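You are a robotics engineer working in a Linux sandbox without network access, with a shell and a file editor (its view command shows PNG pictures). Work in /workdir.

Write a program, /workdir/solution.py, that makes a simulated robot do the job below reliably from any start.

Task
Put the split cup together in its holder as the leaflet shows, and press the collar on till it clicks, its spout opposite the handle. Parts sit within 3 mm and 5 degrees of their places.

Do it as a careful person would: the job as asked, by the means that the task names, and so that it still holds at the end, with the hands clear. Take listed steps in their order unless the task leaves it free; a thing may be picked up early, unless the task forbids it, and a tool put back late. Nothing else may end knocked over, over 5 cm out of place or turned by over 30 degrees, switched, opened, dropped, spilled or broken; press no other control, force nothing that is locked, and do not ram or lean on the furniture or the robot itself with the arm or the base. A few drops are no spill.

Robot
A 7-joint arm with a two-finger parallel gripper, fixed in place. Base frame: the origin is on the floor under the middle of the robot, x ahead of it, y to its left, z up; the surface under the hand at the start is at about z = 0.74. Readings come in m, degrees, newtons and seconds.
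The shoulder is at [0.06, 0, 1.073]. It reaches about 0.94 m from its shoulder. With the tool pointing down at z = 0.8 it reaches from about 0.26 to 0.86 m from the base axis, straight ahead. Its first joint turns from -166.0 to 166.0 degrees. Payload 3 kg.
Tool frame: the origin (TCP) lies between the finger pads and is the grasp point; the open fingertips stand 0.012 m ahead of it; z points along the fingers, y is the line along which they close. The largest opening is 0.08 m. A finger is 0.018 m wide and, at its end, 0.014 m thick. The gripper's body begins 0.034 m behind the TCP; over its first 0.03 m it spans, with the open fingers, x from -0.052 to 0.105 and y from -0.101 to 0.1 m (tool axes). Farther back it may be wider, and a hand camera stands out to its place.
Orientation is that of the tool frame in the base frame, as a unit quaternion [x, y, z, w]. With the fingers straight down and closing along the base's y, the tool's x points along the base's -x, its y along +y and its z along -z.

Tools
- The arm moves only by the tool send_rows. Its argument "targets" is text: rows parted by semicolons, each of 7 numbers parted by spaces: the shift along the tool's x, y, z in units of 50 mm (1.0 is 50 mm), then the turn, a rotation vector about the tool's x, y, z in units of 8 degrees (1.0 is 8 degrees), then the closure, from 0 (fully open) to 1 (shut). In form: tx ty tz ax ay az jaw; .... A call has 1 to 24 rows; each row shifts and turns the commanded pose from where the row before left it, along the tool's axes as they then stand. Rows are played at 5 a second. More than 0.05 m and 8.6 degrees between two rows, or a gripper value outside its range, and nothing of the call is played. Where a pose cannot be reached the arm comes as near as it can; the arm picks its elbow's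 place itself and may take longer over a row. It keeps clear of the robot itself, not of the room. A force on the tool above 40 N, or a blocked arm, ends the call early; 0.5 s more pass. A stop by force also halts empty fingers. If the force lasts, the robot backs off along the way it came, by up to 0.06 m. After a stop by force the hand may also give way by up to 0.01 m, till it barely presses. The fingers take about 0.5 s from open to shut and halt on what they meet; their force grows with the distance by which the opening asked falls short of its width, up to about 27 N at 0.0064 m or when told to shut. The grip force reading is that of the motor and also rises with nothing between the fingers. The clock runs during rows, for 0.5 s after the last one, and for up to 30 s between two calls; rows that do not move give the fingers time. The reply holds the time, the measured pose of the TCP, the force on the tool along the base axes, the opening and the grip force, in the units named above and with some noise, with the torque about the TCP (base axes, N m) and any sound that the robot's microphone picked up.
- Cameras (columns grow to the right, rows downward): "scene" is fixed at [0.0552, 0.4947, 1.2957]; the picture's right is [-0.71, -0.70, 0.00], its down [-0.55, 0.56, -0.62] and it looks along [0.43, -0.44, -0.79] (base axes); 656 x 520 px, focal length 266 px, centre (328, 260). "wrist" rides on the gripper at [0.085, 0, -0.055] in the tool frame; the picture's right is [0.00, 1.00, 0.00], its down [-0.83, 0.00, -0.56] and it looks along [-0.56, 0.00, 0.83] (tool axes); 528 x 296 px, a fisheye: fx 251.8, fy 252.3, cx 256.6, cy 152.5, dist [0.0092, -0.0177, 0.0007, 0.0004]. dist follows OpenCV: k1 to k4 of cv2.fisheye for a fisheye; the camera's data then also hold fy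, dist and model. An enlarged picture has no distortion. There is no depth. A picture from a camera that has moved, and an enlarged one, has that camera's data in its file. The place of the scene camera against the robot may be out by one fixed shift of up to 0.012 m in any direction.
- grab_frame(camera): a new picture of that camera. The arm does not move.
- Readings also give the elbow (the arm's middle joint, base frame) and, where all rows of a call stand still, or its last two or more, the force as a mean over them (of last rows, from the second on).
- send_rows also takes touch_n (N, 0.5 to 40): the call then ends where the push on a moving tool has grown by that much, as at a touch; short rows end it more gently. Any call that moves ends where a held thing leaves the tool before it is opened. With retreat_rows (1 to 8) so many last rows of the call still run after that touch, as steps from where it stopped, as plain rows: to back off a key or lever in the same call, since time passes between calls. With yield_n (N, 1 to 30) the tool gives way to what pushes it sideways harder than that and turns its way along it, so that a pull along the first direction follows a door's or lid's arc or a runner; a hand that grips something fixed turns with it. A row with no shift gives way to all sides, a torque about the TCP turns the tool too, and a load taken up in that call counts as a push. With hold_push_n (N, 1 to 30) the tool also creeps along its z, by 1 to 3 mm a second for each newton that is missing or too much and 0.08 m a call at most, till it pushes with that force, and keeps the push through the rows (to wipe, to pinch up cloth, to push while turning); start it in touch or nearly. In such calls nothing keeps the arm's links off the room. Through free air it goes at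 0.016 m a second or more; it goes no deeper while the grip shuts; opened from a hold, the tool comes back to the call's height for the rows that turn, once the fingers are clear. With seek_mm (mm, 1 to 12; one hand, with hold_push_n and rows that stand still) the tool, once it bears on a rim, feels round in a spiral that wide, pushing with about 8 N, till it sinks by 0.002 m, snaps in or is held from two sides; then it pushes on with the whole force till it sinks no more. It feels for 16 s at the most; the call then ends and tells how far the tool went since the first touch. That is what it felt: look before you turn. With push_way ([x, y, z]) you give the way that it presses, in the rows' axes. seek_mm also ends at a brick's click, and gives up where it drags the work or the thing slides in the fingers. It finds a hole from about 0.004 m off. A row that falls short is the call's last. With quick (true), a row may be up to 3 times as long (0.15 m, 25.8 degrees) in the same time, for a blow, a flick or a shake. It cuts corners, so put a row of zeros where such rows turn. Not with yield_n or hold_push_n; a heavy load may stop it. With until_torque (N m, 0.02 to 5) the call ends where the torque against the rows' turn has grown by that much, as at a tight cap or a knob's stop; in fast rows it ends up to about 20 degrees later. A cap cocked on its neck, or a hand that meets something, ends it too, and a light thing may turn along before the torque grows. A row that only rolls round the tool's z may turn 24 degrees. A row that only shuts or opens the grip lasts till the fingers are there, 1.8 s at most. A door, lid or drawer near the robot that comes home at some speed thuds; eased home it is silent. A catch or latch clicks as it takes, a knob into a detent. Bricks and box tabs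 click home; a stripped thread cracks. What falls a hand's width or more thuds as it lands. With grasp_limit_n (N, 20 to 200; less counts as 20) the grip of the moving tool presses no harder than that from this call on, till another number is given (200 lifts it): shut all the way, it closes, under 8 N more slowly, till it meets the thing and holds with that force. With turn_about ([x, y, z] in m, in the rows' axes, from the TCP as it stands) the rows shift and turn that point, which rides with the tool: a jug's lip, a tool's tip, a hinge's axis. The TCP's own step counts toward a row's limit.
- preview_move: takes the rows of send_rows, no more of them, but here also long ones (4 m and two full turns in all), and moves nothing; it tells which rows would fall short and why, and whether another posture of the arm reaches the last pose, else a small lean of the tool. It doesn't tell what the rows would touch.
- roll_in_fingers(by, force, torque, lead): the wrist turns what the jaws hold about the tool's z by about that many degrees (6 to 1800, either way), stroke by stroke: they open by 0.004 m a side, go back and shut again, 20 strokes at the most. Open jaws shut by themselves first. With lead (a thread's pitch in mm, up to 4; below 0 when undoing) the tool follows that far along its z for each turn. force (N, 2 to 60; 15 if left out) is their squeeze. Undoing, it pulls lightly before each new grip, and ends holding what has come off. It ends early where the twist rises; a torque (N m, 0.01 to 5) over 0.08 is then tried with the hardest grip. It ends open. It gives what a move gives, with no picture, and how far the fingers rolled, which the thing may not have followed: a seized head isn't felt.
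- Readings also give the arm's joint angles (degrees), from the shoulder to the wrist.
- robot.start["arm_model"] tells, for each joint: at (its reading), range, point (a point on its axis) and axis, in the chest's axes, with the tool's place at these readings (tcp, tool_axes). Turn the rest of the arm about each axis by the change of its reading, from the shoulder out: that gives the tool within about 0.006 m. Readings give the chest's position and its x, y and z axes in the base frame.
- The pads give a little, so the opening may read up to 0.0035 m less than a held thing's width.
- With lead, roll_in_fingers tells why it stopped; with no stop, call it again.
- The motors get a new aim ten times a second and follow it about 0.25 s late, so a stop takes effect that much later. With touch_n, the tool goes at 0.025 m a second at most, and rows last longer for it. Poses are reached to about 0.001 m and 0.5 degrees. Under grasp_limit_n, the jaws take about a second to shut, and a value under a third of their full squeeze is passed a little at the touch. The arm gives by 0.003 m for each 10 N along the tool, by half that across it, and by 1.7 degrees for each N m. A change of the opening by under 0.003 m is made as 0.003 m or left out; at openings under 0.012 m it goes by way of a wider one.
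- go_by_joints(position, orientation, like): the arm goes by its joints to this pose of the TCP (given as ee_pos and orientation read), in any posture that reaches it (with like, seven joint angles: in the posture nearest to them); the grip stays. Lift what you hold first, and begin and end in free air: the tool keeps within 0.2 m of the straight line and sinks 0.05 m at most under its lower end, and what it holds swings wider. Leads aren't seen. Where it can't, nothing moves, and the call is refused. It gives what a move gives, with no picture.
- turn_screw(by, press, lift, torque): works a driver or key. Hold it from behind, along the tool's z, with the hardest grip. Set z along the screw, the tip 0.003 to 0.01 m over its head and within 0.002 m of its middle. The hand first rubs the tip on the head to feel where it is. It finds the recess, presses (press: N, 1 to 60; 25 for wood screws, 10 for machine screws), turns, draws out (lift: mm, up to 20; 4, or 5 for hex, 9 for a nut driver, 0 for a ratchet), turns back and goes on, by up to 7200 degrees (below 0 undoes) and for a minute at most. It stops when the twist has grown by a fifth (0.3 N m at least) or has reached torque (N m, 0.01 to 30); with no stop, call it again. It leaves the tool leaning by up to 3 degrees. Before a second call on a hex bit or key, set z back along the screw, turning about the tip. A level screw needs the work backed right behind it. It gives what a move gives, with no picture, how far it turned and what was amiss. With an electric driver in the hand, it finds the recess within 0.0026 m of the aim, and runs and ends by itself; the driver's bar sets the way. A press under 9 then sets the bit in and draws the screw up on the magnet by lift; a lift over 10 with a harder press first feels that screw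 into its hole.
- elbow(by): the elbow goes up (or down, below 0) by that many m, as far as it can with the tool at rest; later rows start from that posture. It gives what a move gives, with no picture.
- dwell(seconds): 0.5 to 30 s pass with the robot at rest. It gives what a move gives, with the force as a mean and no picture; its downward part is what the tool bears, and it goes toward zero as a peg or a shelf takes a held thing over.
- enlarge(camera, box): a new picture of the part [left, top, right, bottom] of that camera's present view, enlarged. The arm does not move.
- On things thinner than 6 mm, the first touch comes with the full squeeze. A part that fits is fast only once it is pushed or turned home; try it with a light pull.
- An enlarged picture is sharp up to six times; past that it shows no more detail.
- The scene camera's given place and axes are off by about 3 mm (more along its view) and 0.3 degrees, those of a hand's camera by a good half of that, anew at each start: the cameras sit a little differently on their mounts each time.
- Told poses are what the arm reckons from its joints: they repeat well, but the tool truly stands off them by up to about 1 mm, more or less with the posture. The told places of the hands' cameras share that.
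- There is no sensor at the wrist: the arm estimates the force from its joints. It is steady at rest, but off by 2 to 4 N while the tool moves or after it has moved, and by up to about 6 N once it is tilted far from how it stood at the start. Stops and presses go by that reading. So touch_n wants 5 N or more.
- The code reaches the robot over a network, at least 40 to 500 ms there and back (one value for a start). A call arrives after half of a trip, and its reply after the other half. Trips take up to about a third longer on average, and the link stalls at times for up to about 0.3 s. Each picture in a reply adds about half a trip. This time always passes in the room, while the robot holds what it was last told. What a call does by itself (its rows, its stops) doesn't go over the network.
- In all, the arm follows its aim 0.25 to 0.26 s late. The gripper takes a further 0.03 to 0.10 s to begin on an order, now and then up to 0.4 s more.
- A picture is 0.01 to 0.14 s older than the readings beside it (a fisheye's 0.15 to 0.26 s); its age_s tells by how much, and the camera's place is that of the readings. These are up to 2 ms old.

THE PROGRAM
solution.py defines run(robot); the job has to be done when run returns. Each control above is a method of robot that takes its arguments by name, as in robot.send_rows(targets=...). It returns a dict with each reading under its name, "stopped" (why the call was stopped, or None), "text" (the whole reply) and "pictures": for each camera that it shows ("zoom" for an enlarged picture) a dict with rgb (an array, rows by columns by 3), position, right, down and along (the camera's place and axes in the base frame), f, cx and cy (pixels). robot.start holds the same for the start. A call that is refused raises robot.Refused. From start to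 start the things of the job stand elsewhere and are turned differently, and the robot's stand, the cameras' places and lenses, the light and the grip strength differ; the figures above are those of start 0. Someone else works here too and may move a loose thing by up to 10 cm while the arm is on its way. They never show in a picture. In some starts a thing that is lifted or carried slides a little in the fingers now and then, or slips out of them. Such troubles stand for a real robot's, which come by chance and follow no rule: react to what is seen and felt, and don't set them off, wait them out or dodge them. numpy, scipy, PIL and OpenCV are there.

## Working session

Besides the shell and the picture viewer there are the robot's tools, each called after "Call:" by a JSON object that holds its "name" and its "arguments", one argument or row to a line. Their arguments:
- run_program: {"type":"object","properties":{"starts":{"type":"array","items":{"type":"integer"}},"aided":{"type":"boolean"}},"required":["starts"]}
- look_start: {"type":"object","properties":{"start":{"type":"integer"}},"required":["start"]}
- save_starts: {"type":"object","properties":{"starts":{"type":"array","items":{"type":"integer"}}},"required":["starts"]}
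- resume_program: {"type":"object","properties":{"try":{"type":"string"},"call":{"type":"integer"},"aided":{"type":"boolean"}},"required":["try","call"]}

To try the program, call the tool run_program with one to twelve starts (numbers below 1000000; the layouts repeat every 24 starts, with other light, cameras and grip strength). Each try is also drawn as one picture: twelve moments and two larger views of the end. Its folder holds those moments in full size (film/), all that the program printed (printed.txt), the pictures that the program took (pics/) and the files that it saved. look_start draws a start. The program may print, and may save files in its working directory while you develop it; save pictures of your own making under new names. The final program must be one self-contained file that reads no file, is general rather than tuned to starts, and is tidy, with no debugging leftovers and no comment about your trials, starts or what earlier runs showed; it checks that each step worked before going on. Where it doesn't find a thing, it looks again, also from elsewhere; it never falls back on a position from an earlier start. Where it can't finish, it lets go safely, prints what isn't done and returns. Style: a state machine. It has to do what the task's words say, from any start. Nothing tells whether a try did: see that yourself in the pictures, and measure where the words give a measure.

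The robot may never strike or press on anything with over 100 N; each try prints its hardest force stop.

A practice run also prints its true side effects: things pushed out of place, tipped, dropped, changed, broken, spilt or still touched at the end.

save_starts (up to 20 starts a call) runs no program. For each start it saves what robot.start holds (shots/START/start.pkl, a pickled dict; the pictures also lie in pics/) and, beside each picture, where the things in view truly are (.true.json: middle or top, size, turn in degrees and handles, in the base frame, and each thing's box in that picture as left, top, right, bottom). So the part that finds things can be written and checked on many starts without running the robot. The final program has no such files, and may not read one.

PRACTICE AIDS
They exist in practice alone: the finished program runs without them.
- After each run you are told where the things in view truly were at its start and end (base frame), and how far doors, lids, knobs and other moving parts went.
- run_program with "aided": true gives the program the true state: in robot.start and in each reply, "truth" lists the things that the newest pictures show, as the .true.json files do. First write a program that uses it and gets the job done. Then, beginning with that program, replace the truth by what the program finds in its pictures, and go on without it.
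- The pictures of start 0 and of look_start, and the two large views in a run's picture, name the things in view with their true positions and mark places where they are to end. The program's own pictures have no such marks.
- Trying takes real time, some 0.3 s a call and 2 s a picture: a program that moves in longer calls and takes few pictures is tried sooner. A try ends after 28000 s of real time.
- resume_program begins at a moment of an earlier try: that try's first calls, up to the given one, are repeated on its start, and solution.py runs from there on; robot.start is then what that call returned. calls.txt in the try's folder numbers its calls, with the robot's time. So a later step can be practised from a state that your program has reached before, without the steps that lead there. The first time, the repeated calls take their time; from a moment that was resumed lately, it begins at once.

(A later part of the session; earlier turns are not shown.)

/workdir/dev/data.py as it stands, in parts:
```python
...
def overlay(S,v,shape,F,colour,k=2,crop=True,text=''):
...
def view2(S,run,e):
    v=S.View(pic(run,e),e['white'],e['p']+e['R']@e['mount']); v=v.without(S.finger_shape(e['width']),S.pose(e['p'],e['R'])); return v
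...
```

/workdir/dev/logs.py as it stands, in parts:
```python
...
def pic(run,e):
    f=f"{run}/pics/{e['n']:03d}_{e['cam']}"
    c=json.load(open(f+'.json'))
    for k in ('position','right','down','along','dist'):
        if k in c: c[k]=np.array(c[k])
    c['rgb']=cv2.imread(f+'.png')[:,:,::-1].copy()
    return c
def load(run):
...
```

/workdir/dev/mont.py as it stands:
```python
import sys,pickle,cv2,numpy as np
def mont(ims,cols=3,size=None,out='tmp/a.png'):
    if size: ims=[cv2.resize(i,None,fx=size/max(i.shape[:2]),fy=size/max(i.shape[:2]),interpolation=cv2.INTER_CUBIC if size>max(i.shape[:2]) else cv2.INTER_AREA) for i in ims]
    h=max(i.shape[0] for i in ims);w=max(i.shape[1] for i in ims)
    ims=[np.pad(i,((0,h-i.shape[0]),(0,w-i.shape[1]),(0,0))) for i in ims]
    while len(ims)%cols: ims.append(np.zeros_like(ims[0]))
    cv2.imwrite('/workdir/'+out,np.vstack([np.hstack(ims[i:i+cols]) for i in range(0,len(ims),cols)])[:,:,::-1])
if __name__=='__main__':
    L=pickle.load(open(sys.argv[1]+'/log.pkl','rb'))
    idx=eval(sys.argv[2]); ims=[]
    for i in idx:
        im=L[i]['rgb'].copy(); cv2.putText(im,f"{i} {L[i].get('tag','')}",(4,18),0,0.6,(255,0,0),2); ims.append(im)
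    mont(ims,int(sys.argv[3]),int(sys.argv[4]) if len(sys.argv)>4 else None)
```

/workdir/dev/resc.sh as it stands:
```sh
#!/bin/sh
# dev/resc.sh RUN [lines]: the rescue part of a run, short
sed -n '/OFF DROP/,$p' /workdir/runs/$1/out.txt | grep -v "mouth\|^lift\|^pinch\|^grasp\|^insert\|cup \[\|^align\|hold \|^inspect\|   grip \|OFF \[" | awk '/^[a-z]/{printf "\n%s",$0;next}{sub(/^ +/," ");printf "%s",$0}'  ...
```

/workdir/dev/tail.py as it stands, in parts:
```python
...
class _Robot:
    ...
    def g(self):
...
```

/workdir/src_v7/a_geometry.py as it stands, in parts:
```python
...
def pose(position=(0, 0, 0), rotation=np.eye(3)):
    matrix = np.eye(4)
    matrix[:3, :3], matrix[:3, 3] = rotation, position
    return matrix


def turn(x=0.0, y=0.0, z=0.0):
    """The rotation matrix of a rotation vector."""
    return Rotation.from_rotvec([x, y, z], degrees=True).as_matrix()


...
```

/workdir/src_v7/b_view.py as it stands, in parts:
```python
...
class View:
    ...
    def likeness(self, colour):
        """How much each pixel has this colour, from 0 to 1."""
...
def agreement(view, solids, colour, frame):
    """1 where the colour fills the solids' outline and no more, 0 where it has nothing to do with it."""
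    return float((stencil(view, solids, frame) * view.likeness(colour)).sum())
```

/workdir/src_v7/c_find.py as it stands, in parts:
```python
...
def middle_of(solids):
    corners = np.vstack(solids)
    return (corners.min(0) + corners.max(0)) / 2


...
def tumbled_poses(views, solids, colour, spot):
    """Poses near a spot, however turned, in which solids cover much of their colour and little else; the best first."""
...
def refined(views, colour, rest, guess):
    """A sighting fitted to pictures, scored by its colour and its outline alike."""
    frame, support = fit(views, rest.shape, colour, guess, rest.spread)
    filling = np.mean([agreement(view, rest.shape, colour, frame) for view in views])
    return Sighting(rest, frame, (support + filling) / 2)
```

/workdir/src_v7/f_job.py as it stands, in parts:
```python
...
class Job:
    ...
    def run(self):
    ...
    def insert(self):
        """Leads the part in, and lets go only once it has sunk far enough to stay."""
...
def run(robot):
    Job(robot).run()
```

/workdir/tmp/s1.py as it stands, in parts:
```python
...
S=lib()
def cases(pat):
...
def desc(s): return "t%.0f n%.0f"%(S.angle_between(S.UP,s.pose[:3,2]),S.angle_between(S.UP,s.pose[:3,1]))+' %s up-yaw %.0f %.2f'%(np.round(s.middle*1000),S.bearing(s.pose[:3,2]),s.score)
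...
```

```bash
cd /workdir && dev/resc.sh 076_start26 50 | sed -E 's/ Q \[[^]]*\]//' | cut -c1-160; dev/resc.sh 076_start33 36 | sed -E 's/ Q \[[^]]*\]//' | cut -c1-160; grep -B8 -A3 "passed its" runs/076_start42/out.txt | cut -c1-220
```

```text
 OFF DROP short 17 23
recover short #99 t166
search short #102 t169 sight t86 n4 [761, 541, 743] -60 0.82
size_up short #110 t186 plan [-20, 10, 29] w 0.058 tilt 40 goal [667, 430, 810]
find short #111 t186 sight t1 n89 [500, 522, 783] 163 0.9
approach short #113 t195 sight t0 n90 [502, 523, 775] 163 0.85
search short #134 t228 sight t86 n176 [761, 542, 742] 120 0.86
size_up short #142 t246 plan [0, 10, 29] w 0.058 tilt 40 goal [666, 430, 810]
drag short #147 t246 STOP stopped in row 6: the arm was blocked (hand on something outside); the commanded pose is now the measured one [0.7643, 0.5579, 0.7867]
recover short #149 t260
search short #152 t267 sight t87 n177 [761, 542, 742] 120 0.87
size_up short #160 t284 plan [0, 10, 29] w 0.058 tilt 40 goal [666, 430, 810]
drag short #165 t284 STOP stopped in row 6: the arm was blocked (hand on something outside); the commanded pose is now the measured one [0.7623, 0.559, 0.7821] 
recover short #167 t297
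search short #170 t304 sight t86 n176 [761, 542, 742] 120 0.85
size_up short #178 t322 plan [0, 10, 29] w 0.058 tilt 40 goal [666, 429, 810]
drag short #183 t322 STOP stopped in row 6: the arm was blocked (hand on something outside); the commanded pose is now the measured one [0.7667, 0.5574, 0.7886]
recover short #185 t335
search short #188 t342 sight t86 n4 [761, 542, 742] -60 0.85
size_up short #196 t360 plan [0, 10, 29] w 0.058 tilt 40 goal [666, 430, 810]
drag short #203 t360 STOP stopped in row 6: the arm was blocked (hand on something outside); the commanded pose is now the measured one [0.7633, 0.5581, 0.7819]
recover short #205 t373
search short #208 t380 sight t87 n177 [761, 542, 742] 120 0.88
size_up short #216 t398 plan [0, 10, 29] w 0.058 tilt 40 goal [665, 429, 810]
drag short #223 t398 touch [24, 7, -13.1] [4.6, 4.3, 2]
search short #228 t414 sight t86 n176 [761, 542, 742] 120 0.87
size_up short #238 t438 plan [0, 10, 29] w 0.058 tilt 40 goal [665, 429, 810]
drag short #245 t438 STOP stopped in row 6: the arm was blocked (hand on something outside); the commanded pose is now the measured one [0.7634, 0.558, 0.782] [
recover short #247 t451
search short #250 t458 sight t87 n177 [761, 542, 742] 120 0.87
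size_up short #258 t475 plan [0, 10, 29] w 0.058 tilt 40 goal [664, 430, 810]
drag short #265 t475 touch [18, 3.8, -10.7] [2.3, 4.4, 0.4]
search short #270 t491 sight t87 n3 [761, 541, 742] -60 0.86
size_up short #280 t514 plan [0, 10, 29] w 0.058 tilt 40 goal [664, 430, 810]
drag short #287 t514 STOP stopped in row 6: the arm was blocked (hand on something outside); the commanded pose is now the measured one [0.7636, 0.5577, 0.7813]
recover short #289 t527
search short #292 t534 sight t87 n3 [761, 542, 742] -60 0.88
size_up short #300 t551 plan [0, 10, 29] w 0.058 tilt 40 goal [665, 430, 810]
drag short #305 t551 STOP stopped in row 6: the arm was blocked (hand on something outside); the commanded pose is now the measured one [0.7629, 0.5585, 0.782] 
recover short #307 t564
search short #310 t571 sight t86 n176 [761, 542, 742] 120 0.86
size_up short #318 t588 plan [0, 10, 29] w 0.058 tilt 40 goal [664, 430, 810]
drag short #325 t588 STOP stopped in row 6: the arm was blocked (hand on something outside); the commanded pose is now the measured one [0.7681, 0.557, 0.791] [
recover short #327 t601
search short #330 t608 sight t86 n176 [761, 542, 742] 120 0.84
size_up short #338 t626 plan [0, 10, 29] w 0.058 tilt 40 goal [664, 431, 810]
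drag short #345 t626 STOP stopped in row 6: the arm was blocked (hand on something outside); the commanded pose is now the measured one [0.7636, 0.5576, 0.7827]
recover short #347 t638
search short #351 t646 sight t89 n178 [761, 542, 741] 120 0.92
size_up short #359 t664 plan [0, 10, 29] w 0.058 tilt 40 goal [664, 429, 810]

 OFF DROP short 6 8
recover short #97 t158
search short #99 t160 sight t42 n73 [640, 426, 820] -75 0.33
find short #113 t192 sight t1 n89 [548, 563, 783] 99 0.75
approach short #115 t194 sight t0 n90 [548, 558, 775] 100 0.83
push_home short #157 t257 touch [0.6, -1.2, -58.9] [-1.2, 1.2, 1.1]
push_home short #162 t264 touch [0.1, -0.2, -58.6] [0, 1, 2.5]
search short #167 t272 sight t149 n98 [647, 429, 805] -41 0.45
find short #194 t340 sight t0 n90 [679, 475, 783] 166 0.53
approach short #196 t342 sight t0 n90 [651, 453, 775] 117 0
find short #198 t346 sight t0 n90 [695, 447, 783] 76 0.7
approach short #201 t351 sight t11 n101 [640, 476, 774] 87 0.97
approach short #203 t354 sight t0 n90 [653, 484, 775] 6 0.41
find short #205 t357 sight t0 n90 [700, 427, 783] 56 0.74
approach short #210 t365 sight t0 n90 [664, 484, 775] 102 0.83
approach short #212 t369 sight t1 n89 [646, 460, 775] 140 0.57
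approach short #214 t372 sight t0 n90 [635, 457, 777] -42 0.53
search short #216 t376 sight t135 n92 [653, 433, 816] -50 0.62
size_up short #225 t395 plan [-28, 0, 3] w 0.003 tilt 15 goal [759, 281, 802]
salvage short #226 t395
set_down short #232 t411
search short #239 t428 sight t88 n177 [789, 299, 741] 174 0.88
size_up short #248 t445 plan [0, 10, 29] w 0.058 tilt 0 goal [632, 396, 810]
salvage short #249 t445 touch [-0.3, 0.1, -3.5] [-1, 1.1, 2.1]
set_down short #255 t466
scoop short #262 t477
stand_up short #267 t491
search short #301 t545
search short #321 t577
search short #341 t608
search short #361 t640
search short #381 t671
search short #401 t703
search short #421 t735
search short #441 t766
search short #461 t798

search medium divider #54 t88 Q [-9.5, 39.4, 47.8, 105.1, -36.7, 52.1, -80.1]
   sight t91 n1 [591.0, 399.0, 809.0] 119.0 0.92
size_up medium divider #62 t105 Q [-15.6, 49.1, 60.0, 98.9, -47.9, 61.7, -74.5]
   plan [20.0, 10.0, 29.0] w 0.058 tilt 0.0 goal [595.0, 359.0, 810.0]
salvage medium divider #63 t105 Q [-15.6, 49.1, 60.0, 98.9, -47.9, 61.7, -74.5]
   touch [0.2, 0.1, -4.5] [-3.3, -1.1, 3.8]
set_down medium divider #69 t122 Q [-4.9, 52.8, 52.5, 96.8, -49.1, 56.3, -52.7]
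scoop medium divider #76 t134
   STOP stopped in row 3: the force on the tool passed its limit at 40 N (the readings are from after the stop); the commanded pose is now the measured one [0.5964, 0.3299, 0.8334] [-2.3, 4.0, 13.0]
stand_up medium divider #81 t146 Q [-29.2, 54.5, 55.2, 120.1, -12.2, 14.5, 18.6]
   OFF [-0.9, -2.1, 3.7, 0.9, 0.3, 0.3] [2.7, 33.0, 31.5, 107.8, -23.9, 46.5, 47.0]
   touch [0.6, 0.0, -5.7] [-0.9, -2.2, 0.4]
```

```bash
cd /workdir && tail -32 runs/076_start38/out.txt | head -16 | cut -c1-200; cat > tmp/s20.py <<'P'
import sys; sys.path.insert(0,'dev')
from logs import *
ims=[]
def add(run,tag,ks):
    L=[e for e in load(run) if e['tag'].startswith(tag)]
    for k in ks:
        im=pic(run,L[k])['rgb']; cv2.putText(im,'%s %d'%(run[-2:],L[k]['n']),(4,18),0,.6,(255,0,0),2); ims.append(im)
add('runs/076_start26','search short',(0,1,2,3))
add('runs/076_start33','search short',(0,1,2,3))
add('runs/076_start38','search handle',(0,1,2,3))
mont(ims,4,480)
P
python3 tmp/s20.py
```

```text
   plan [0.0, 9.0, 22.0] w 0.0455 tilt 2.0 goal [478.0, 214.0, 748.0]
salvage handle #271 t493
   touch [-0.4, -0.1, -1.2] [-0.5, 1.9, 0.9]
set_down handle #277 t513
   touch [-0.6, 0.1, -1.5] [-0.9, 0.7, 1.5]
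search handle #284 t528
   sight t90 n1 [465.0, 207.0, 748.0] -59.0 0.94
size_up handle #293 t545
   plan [0.0, 8.0, 25.0] w 0.0455 tilt 23.0 goal [461.0, 207.0, 742.0]
salvage handle #294 t545
   touch [-0.2, 0.1, -3.9] [0.1, -0.4, 2.4]
set_down handle #300 t568
   OFF [-15.4, 0.2, 10.8, -0.1, -0.1, 0.1] [143.1, 90.4, -58.8, 150.4, 141.6, 22.9, -208.4]
search handle #308 t586 Q [143.1, 90.4, -58.8, 150.4, 141.6, 22.9, -208.4]
recover handle #309 t586 Q [143.1, 90.4, -58.8, 150.4, 141.7, 22.8, -208.4]
recover handle #310 t587 Q [143.1, 90.4, -58.8, 150.4, 141.7, 22.8, -208.4]
```

View /workdir/tmp/a.png

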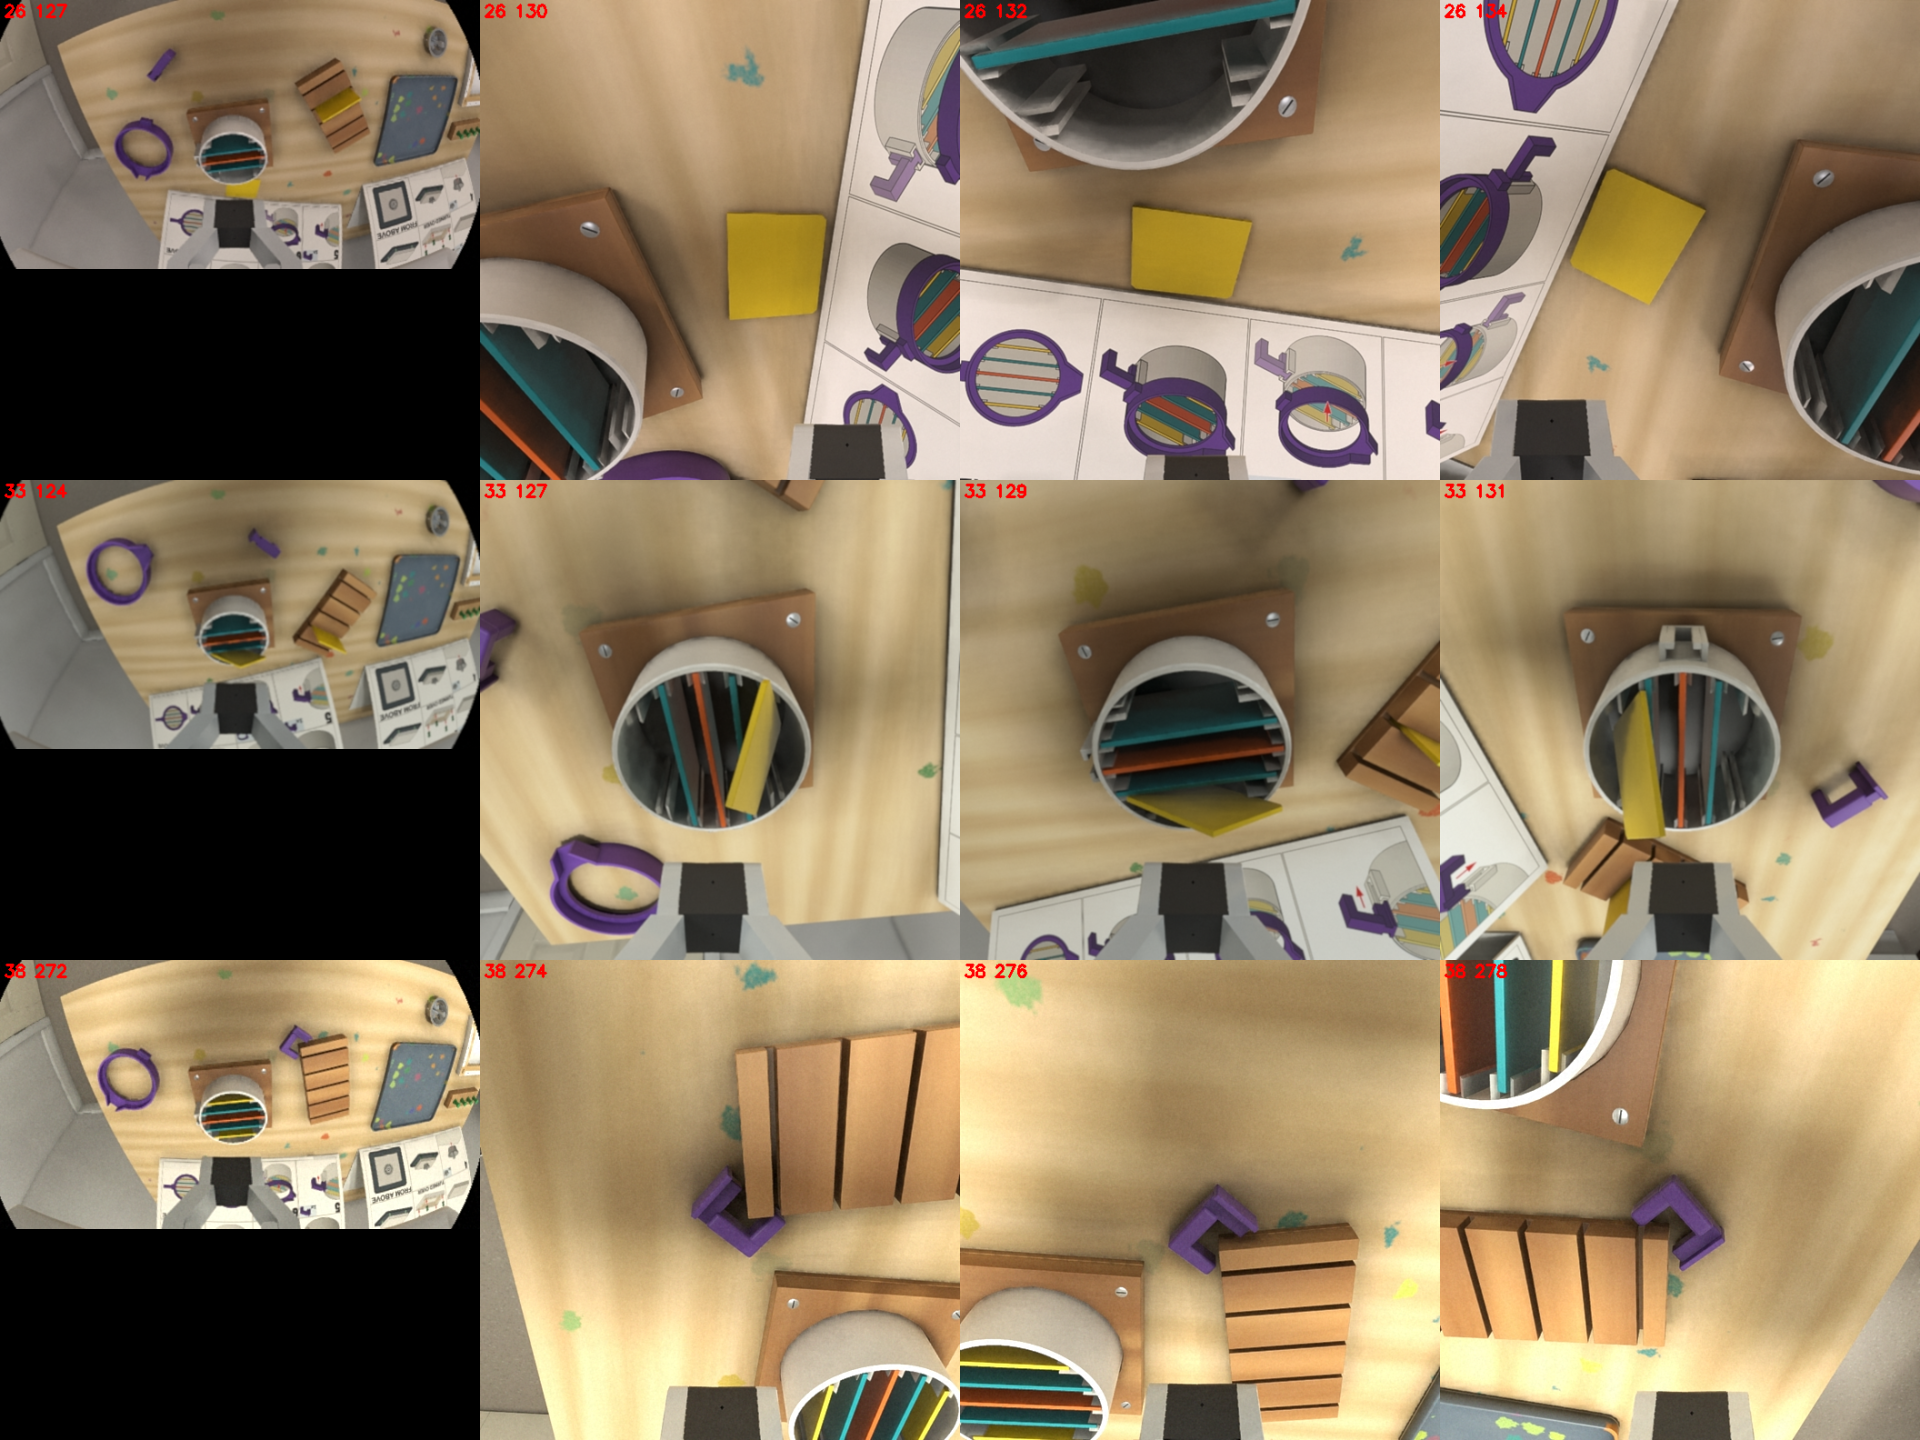

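```bash
cd /workdir && cat > tmp/s21.py <<'P'
import sys; sys.path.insert(0,'tmp')
from s1 import *
run,es,sp,part=next(cases('076_start33'))
V=[view2(S,run,e) for e in es]; cup=es[0]['cup']; sp=cup[:3,3]-.01*S.UP
anyhow=S.replace(part.rest,shape=part.shape,spread=(8,8,8,15,15,15))
T=S.tumbled_poses(V,part.shape,part.colour,sp)
R=sorted((S.refined(V,part.colour,anyhow,g) for g in T[::2]),key=lambda s:-s.score)
for s in R[:4]: print(desc(s))
print('----')
rng=np.random.default_rng(0); G=[]
for i in range(600):
    f=cup@S.pose((rng.uniform(-.02,.02),rng.uniform(.015,.035),rng.uniform(-.01,.02)),S.turn(z=rng.uniform(-20,20))@S.turn(x=rng.uniform(-25,25))@S.turn(y=rng.uniform(0,180)))@S.pose(-S.middle_of(part.shape))
    G.append((sum(S.agreement(v,part.shape,part.colour,f) for v in V),f))
G.sort(key=lambda g:-g[0])
R2=sorted((S.refined(V,part.colour,anyhow,g[1]) for g in G[:12]),key=lambda s:-s.score)
for s in R2[:4]: print(desc(s),[round(S.agreement(v,part.shape,part.colour,s.pose),2) for v in V])
ims=[overlay(S,v,part.shape,s.pose,part.colour,1,False) for s in (R[0],R2[0]) for v in V]
ims+=[np.uint8(np.dstack([v.likeness(part.colour)*255]*3)) for v in V]
mont(ims,3,480)
P
python3 tmp/s21.py; cat > solution.py <<'P'
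def run(robot):
    def p(r): print(r['ee_pos'],r['joint angles'],r.get('elbow'),r.get('stopped'),r['text'][-160:].replace('\n',' '))
    p(robot.start)
    for i in range(2):
        try: p(robot.elbow(by=0.3))
        except robot.Refused as e: print('refused',e)
    from scipy.spatial.transform import Rotation as R
    r=robot.dwell(seconds=.5); d=R.from_quat(r['orientation']).inv().apply([0,0,.6])
    p(robot.send_rows(targets='; '.join(['%f %f %f 0 0 0 .2'%tuple(d)]*3)))
P
```

```text
t136 n110 [640. 427. 820.] up-yaw -41 0.38
t137 n72 [640. 427. 820.] up-yaw -41 0.38
t136 n109 [640. 427. 820.] up-yaw -41 0.38
t137 n71 [640. 427. 820.] up-yaw -40 0.37
----
t52 n67 [645. 432. 814.] up-yaw -75 0.54 [0.38, 0.57, 0.69]
t52 n66 [645. 432. 814.] up-yaw -75 0.52 [0.37, 0.57, 0.68]
t52 n66 [645. 432. 814.] up-yaw -75 0.52 [0.37, 0.57, 0.68]
t52 n66 [645. 432. 814.] up-yaw -75 0.52 [0.37, 0.57, 0.68]
```

View /workdir/tmp/a.png

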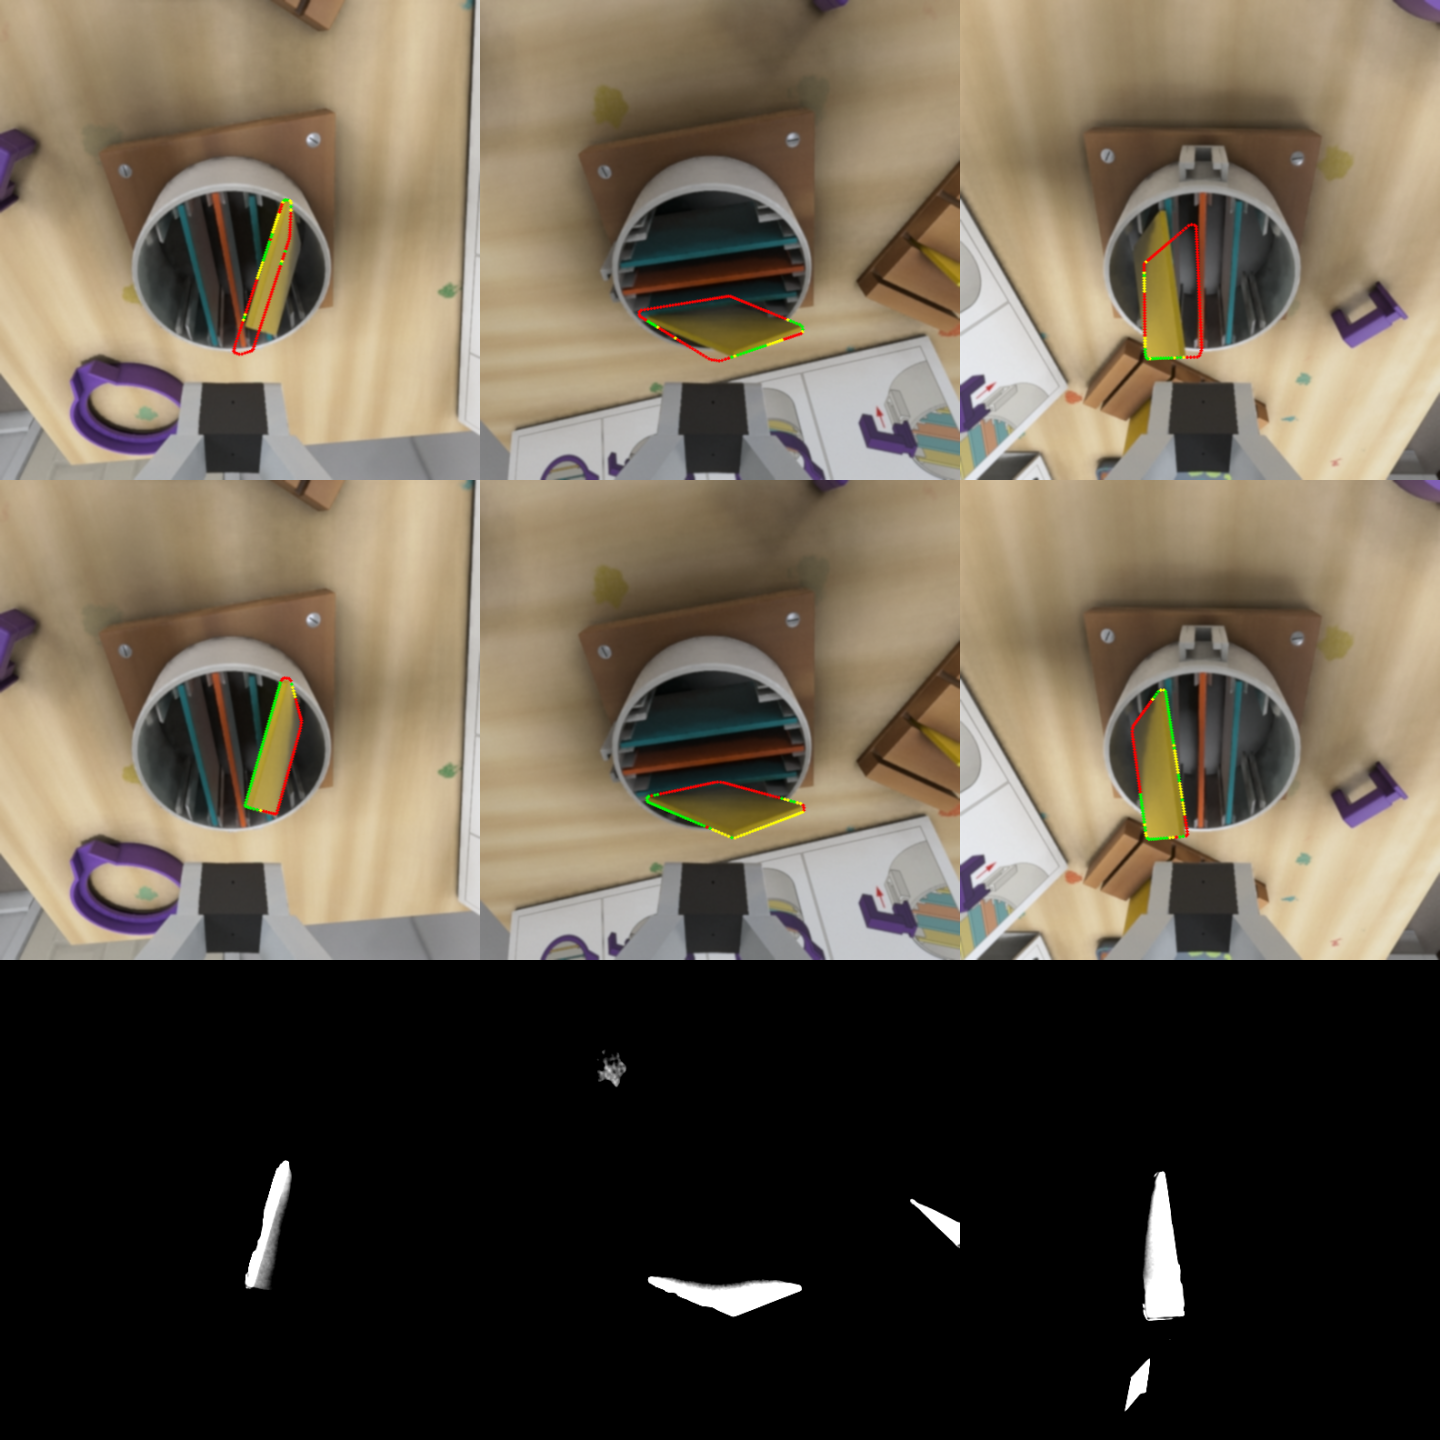

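Call:
{"name": "resume_program", "arguments": {
  "try": "076_start38",
  "call": 309
}}

```text
start 38: the program ran to its end; ended at 590 s after 4 calls; force stops 1, the hardest at 40 N; side effects: none; picture: runs/077_start38/film.png
truly, at the start (base frame, m): short divider middle [0.413, 0.507, 0.775], turned -35.0 degrees; medium divider middle [0.359, 0.428, 0.775], turned -35.0 degrees; long divider middle [0.432, 0.533, 0.775], turned -35.0 degrees; medium divider middle [0.395, 0.481, 0.775], turned -35.0 degrees; short divider middle [0.377, 0.454, 0.775], turned -35.0 degrees; slide-in handle middle [0.341, 0.303, 0.756], turned -21.0 degrees; spout collar middle [0.614, 0.205, 0.752], turned 178.0 degrees; split cup body middle [0.528, 0.373, 0.777], turned -45.0 degrees; slotted block middle [0.395, 0.481, 0.751], turned -35.0 degrees; pouring strainer middle [0.129, 0.546, 0.757], turned -45.0 degrees
truly, at the end (base frame, m): short divider middle [0.502, 0.351, 0.779], turned 136.0 degrees; medium divider middle [0.538, 0.387, 0.779], turned 136.0 degrees; long divider middle [0.526, 0.375, 0.779], turned 136.0 degrees; medium divider middle [0.514, 0.363, 0.779], turned 136.0 degrees; short divider middle [0.549, 0.4, 0.779], turned 136.0 degrees; slide-in handle middle [0.456, 0.208, 0.756], turned 88.0 degrees; spout collar middle [0.614, 0.205, 0.752], turned 178.0 degrees; split cup body middle [0.528, 0.373, 0.777], turned -44.0 degrees; slotted block middle [0.365, 0.43, 0.751], turned -35.0 degrees; split cup leaflet middle [0.703, 0.573, 0.873], turned -50.0 degrees
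[0.4332, 0.2063, 0.8391] [143.1, 90.4, -58.8, 150.4, 141.7, 22.8, -208.4] [-0.15, 0.2461, 1.0281] None  of: [360.0, 0.0] chest position: [0.0001, -0.0002, 1.0729] chest axes: [[1.0, 0.0, 0.0], [0.0, 1.0, 0.0], [0.0, 0.0, 1.0]] stops so far: 1, the hardest at 40 N
[0.4332, 0.2063, 0.8391] [143.1, 90.4, -58.8, 150.4, 141.7, 22.8, -208.4] [-0.15, 0.2461, 1.0281] None he arm can: row 1 chest position: [0.0001, -0.0002, 1.0729] chest axes: [[1.0, 0.0, 0.0], [0.0, 1.0, 0.0], [0.0, 0.0, 1.0]] stops so far: 1, the hardest at 40 N
[0.4332, 0.2063, 0.8391] [143.1, 90.4, -58.8, 150.4, 141.7, 22.8, -208.4] [-0.15, 0.2461, 1.0281] None he arm can: row 1 chest position: [0.0001, -0.0002, 1.0729] chest axes: [[1.0, 0.0, 0.0], [0.0, 1.0, 0.0], [0.0, 0.0, 1.0]] stops so far: 1, the hardest at 40 N
[0.4332, 0.2063, 0.8391] [143.1, 90.4, -58.8, 150.4, 141.7, 22.8, -208.4] [-0.15, 0.2461, 1.0281] None  of: [360.0, 0.0] chest position: [0.0001, -0.0002, 1.0729] chest axes: [[1.0, 0.0, 0.0], [0.0, 1.0, 0.0], [0.0, 0.0, 1.0]] stops so far: 1, the hardest at 40 N
```

```bash
cd /workdir && ls && wc -l src/*.py && cat dev/build.sh
```

```text
dev
pics
runs
shots
solution.py
src
src_v1
src_v2
src_v3
src_v4
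src_v5
src_v6
src_v7
start0
tmp
  146 src/a_geometry.py
  199 src/b_view.py
  165 src/c_find.py
  176 src/d_arm.py
  299 src/e_parts.py
  675 src/f_job.py
 1660 total
#!/bin/sh
# dev/build.sh [final]
cd /workdir; cat src/*.py > solution.py
[ "$1" = final ] || cat dev/tail.py >> solution.py
python3 -c "import solution" && rm -rf __pycache__; wc -l solution.py
```

```bash
cd /workdir && cat src/d_arm.py
```

```text
# ---------------------------------------------------------------- the arm

SHOULDER = np.array([0.06, 0.0, 1.073])
CAMERA_MOUNT = np.array([0.085, 0.0, -0.055])
FINGERS_DOWN = np.diag([-1.0, 1.0, -1.0])
EASY_YAWS = (-97, 178)
FULL_OPENING = 0.08
FINGERTIP = 0.012


def azimuth(point):
    """The yaw at which a point lies from the shoulder."""
    return bearing(point - SHOULDER)


def downward(position, yaw):
    """The tool with its fingers straight down and its camera looking along a yaw."""
    return pose(position, turn(z=yaw) @ FINGERS_DOWN)


def yaw_and_tilt(tool):
    """The tool's yaw, counted within the wrist's range, and its tilt as a rotation vector."""
    back = -tool[:3, 2]
    axis = np.cross(UP, back)
    tilt = axis / max(length(axis), 1e-9) * angle_between(UP, back)
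    return wrap(bearing(-turn(*-tilt) @ tool[:3, 0]), azimuth(tool[:3, 3]) + 45), tilt


def tilt_of(tool):
    return angle_between(tool[:3, 2], -UP)


def awkwardness(tool):
    """By how much the tool's yaw lies outside the range that the wrist takes with ease."""
    yaw = yaw_and_tilt(tool)[0] - azimuth(tool[:3, 3])
    return abs(yaw - np.clip(yaw, *EASY_YAWS))


def spare_reach(tool):
    """How far the wrist stays short of the stretched arm's length."""
    flange = tool[:3, 3] - 0.2104 * tool[:3, 2] - SHOULDER
    along = flange @ tool[:3, 2]
    return 0.7193 - np.hypot(along, length(flange - along * tool[:3, 2]) - 0.088)


def within_reach(tool, pivot=None, stroke=0.0):
    """The tool, leaned outward about a pivot just so far that the arm reaches it and a stroke beyond."""
    pivot = tool[:3, 3] if pivot is None else pivot
    for lean in np.arange(0, 40, 0.25):
        leaned = turned_about(tool, turn(*heading(azimuth(pivot) - 90) * lean), pivot)
        if spare_reach(advanced(leaned, stroke)) > 0.004:
            break
    return leaned


def advanced(tool, by):
    """The tool moved along its fingers."""
    return shifted(tool, by * tool[:3, 2])


def at_height(tool, z):
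    return shifted(tool, (z - tool[2, 3]) * UP)


def path_between(start, target, step):
    """Poses along a straight line, with the wrist turning the way that keeps it within its range."""
    ends = np.array([np.r_[tool[:3, 3], np.hstack(yaw_and_tilt(tool))] for tool in (start, target)])
    way = ends[1] - ends[0]
    count = int(max(length(way[:3]) / step, (abs(way[3]) + length(way[4:])) / 7)) + 1
    return [turned_about(downward(row[:3], row[3]), turn(*row[4:]), row[:3])
            for row in np.linspace(*ends, count + 1)[1:]]


class Mishap(Exception):
    """A move ended early: the arm was blocked or fell short, or what it held left the fingers."""


class Arm:
    """Moves the tool to poses of the base frame, and takes pictures with the wrist camera."""

    def __init__(self, robot):
        self.robot = robot
        self.read(robot.start)
        self.aim, self.opening, self.mount = self.tool, FULL_OPENING, CAMERA_MOUNT
        self.white = white_of(robot.start["pictures"]["wrist"])
        self.first_view, self.first_tool = View(robot.start["pictures"]["wrist"], self.white), self.tool

    def read(self, reply):
        self.tool = pose(reply["ee_pos"], Rotation.from_quat(reply["orientation"]).as_matrix())
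        self.width, self.joints, self.heard = reply["width"], reply["joint angles"], str(reply.get("heard", ""))

    def rows(self, poses):
        """The text of the rows that lead from the last aim through these poses."""
        steps = [change_between(before, after) for before, after in zip([self.aim, *poses], poses)]
        rows = [[*step[:3] / 50, *step[3:] / 8, 1 - self.opening / FULL_OPENING] for step in steps]
        return "; ".join(" ".join(f"{x:.5f}" for x in row) for row in rows)

    def play(self, poses, touch=None):
        """Plays a row for each pose. Tells whether a touch of the given force ended them."""
        guard = {"touch_n": touch} if touch else {}
        for first in range(0, len(poses), 24):
            batch = poses[first:first + 24]
            reply = self.robot.send_rows(targets=self.rows(batch), **guard)
            self.read(reply)
            stopped = reply["stopped"] or ("fell short" if length(change_between(batch[-1], self.tool)) > 20 else "")
            self.aim = self.tool if stopped else batch[-1]
            if "as much as was asked" in stopped:
                return True
            if stopped:
                raise Mishap(stopped)
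        return False

    def go(self, target, step=0.03, touch=None, pressing=False):
        """Moves straight to a pose and stands still. Tells whether a touch ended the move."""
        target = within_reach(target)
        touched = self.play([*path_between(self.aim, target, step), target], touch)
        if not touched and not pressing:
            # Rows are steps from the last aim, so what is known of that aim is kept true to the readings.
            miss = change_between(self.aim, self.tool)
            self.aim = moved(self.aim, miss * (0.4 if length(miss[:3]) < 1.5 else 1))
        return touched

    def draw_along(self, by, push):
        """Moves sideways and all the while presses down on what the fingertips touch."""
        poses = [shifted(self.aim, by * share) for share in np.linspace(0, 1, 24)]
        self.read(self.robot.send_rows(targets=self.rows(poses), hold_push_n=push))
        self.aim = self.tool

    def can_go(self, *targets):
        """Whether the arm would reach these poses, one after the other."""
        return "fall short" not in self.robot.preview_move(targets=self.rows(targets))["text"]

    def unwind(self):
        """Takes the posture in which the arm stands in one upright plane, if there is a way to it."""
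        position, orientation = self.tool[:3, 3], Rotation.from_matrix(self.tool[:3, :3]).as_quat()
        ahead = azimuth(position)
        plane = [ahead, -10, 0, 130, 0, 60, ahead - yaw_and_tilt(self.tool)[0]]
        with suppress(self.robot.Refused):
            self.read(self.robot.go_by_joints(position=position.tolist(), orientation=orientation.tolist(), like=plane))
            self.aim = self.tool

    def lift_elbow(self):
        """Takes the elbow as high as it goes with the tool at rest."""
        with suppress(self.robot.Refused):
            self.read(self.robot.elbow(by=0.3))

    def rise(self, z):
        if self.aim[2, 3] < z - 0.005:
            self.go(at_height(self.aim, z))

    def travel(self, target):
        """Goes to a pose by way of a height at which the hand is clear of the work."""
        self.rise(min(target[2, 3], RIM_Z + 0.08))
        self.go(target)

    def set_opening(self, opening):
        self.opening = opening
        self.play([self.aim] * 2)

    def picture(self, points=None, margin=0.0):
        """The wrist camera's whole picture, or the enlarged part of it that holds the points and a margin."""
        if points is None:
            return self.robot.grab_frame(camera="wrist")["pictures"]["wrist"]
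        points = place(self.first_tool @ inverse(self.tool), points)
        pixels, border = self.first_view.project(points), margin * self.first_view.scale(points.mean(0))
        size = np.array(self.first_view.size[::-1])
        low = np.clip(pixels.min(0) - border, 0, size - 40)
        high = np.clip(pixels.max(0) + border, low + 40, size)
        return self.robot.enlarge(camera="wrist", box=[int(x) for x in (*low, *high)])["pictures"]["zoom"]

    def look(self, solids=None, frame=None, margin=0.01):
        """A view of everything, or a close one of solids that stand at a pose."""
        picture = self.picture() if solids is None else self.picture(place(frame, np.vstack(solids)), margin)
        return View(picture, self.white, place(self.tool, self.mount)).without(finger_shape(self.width), self.tool)
```

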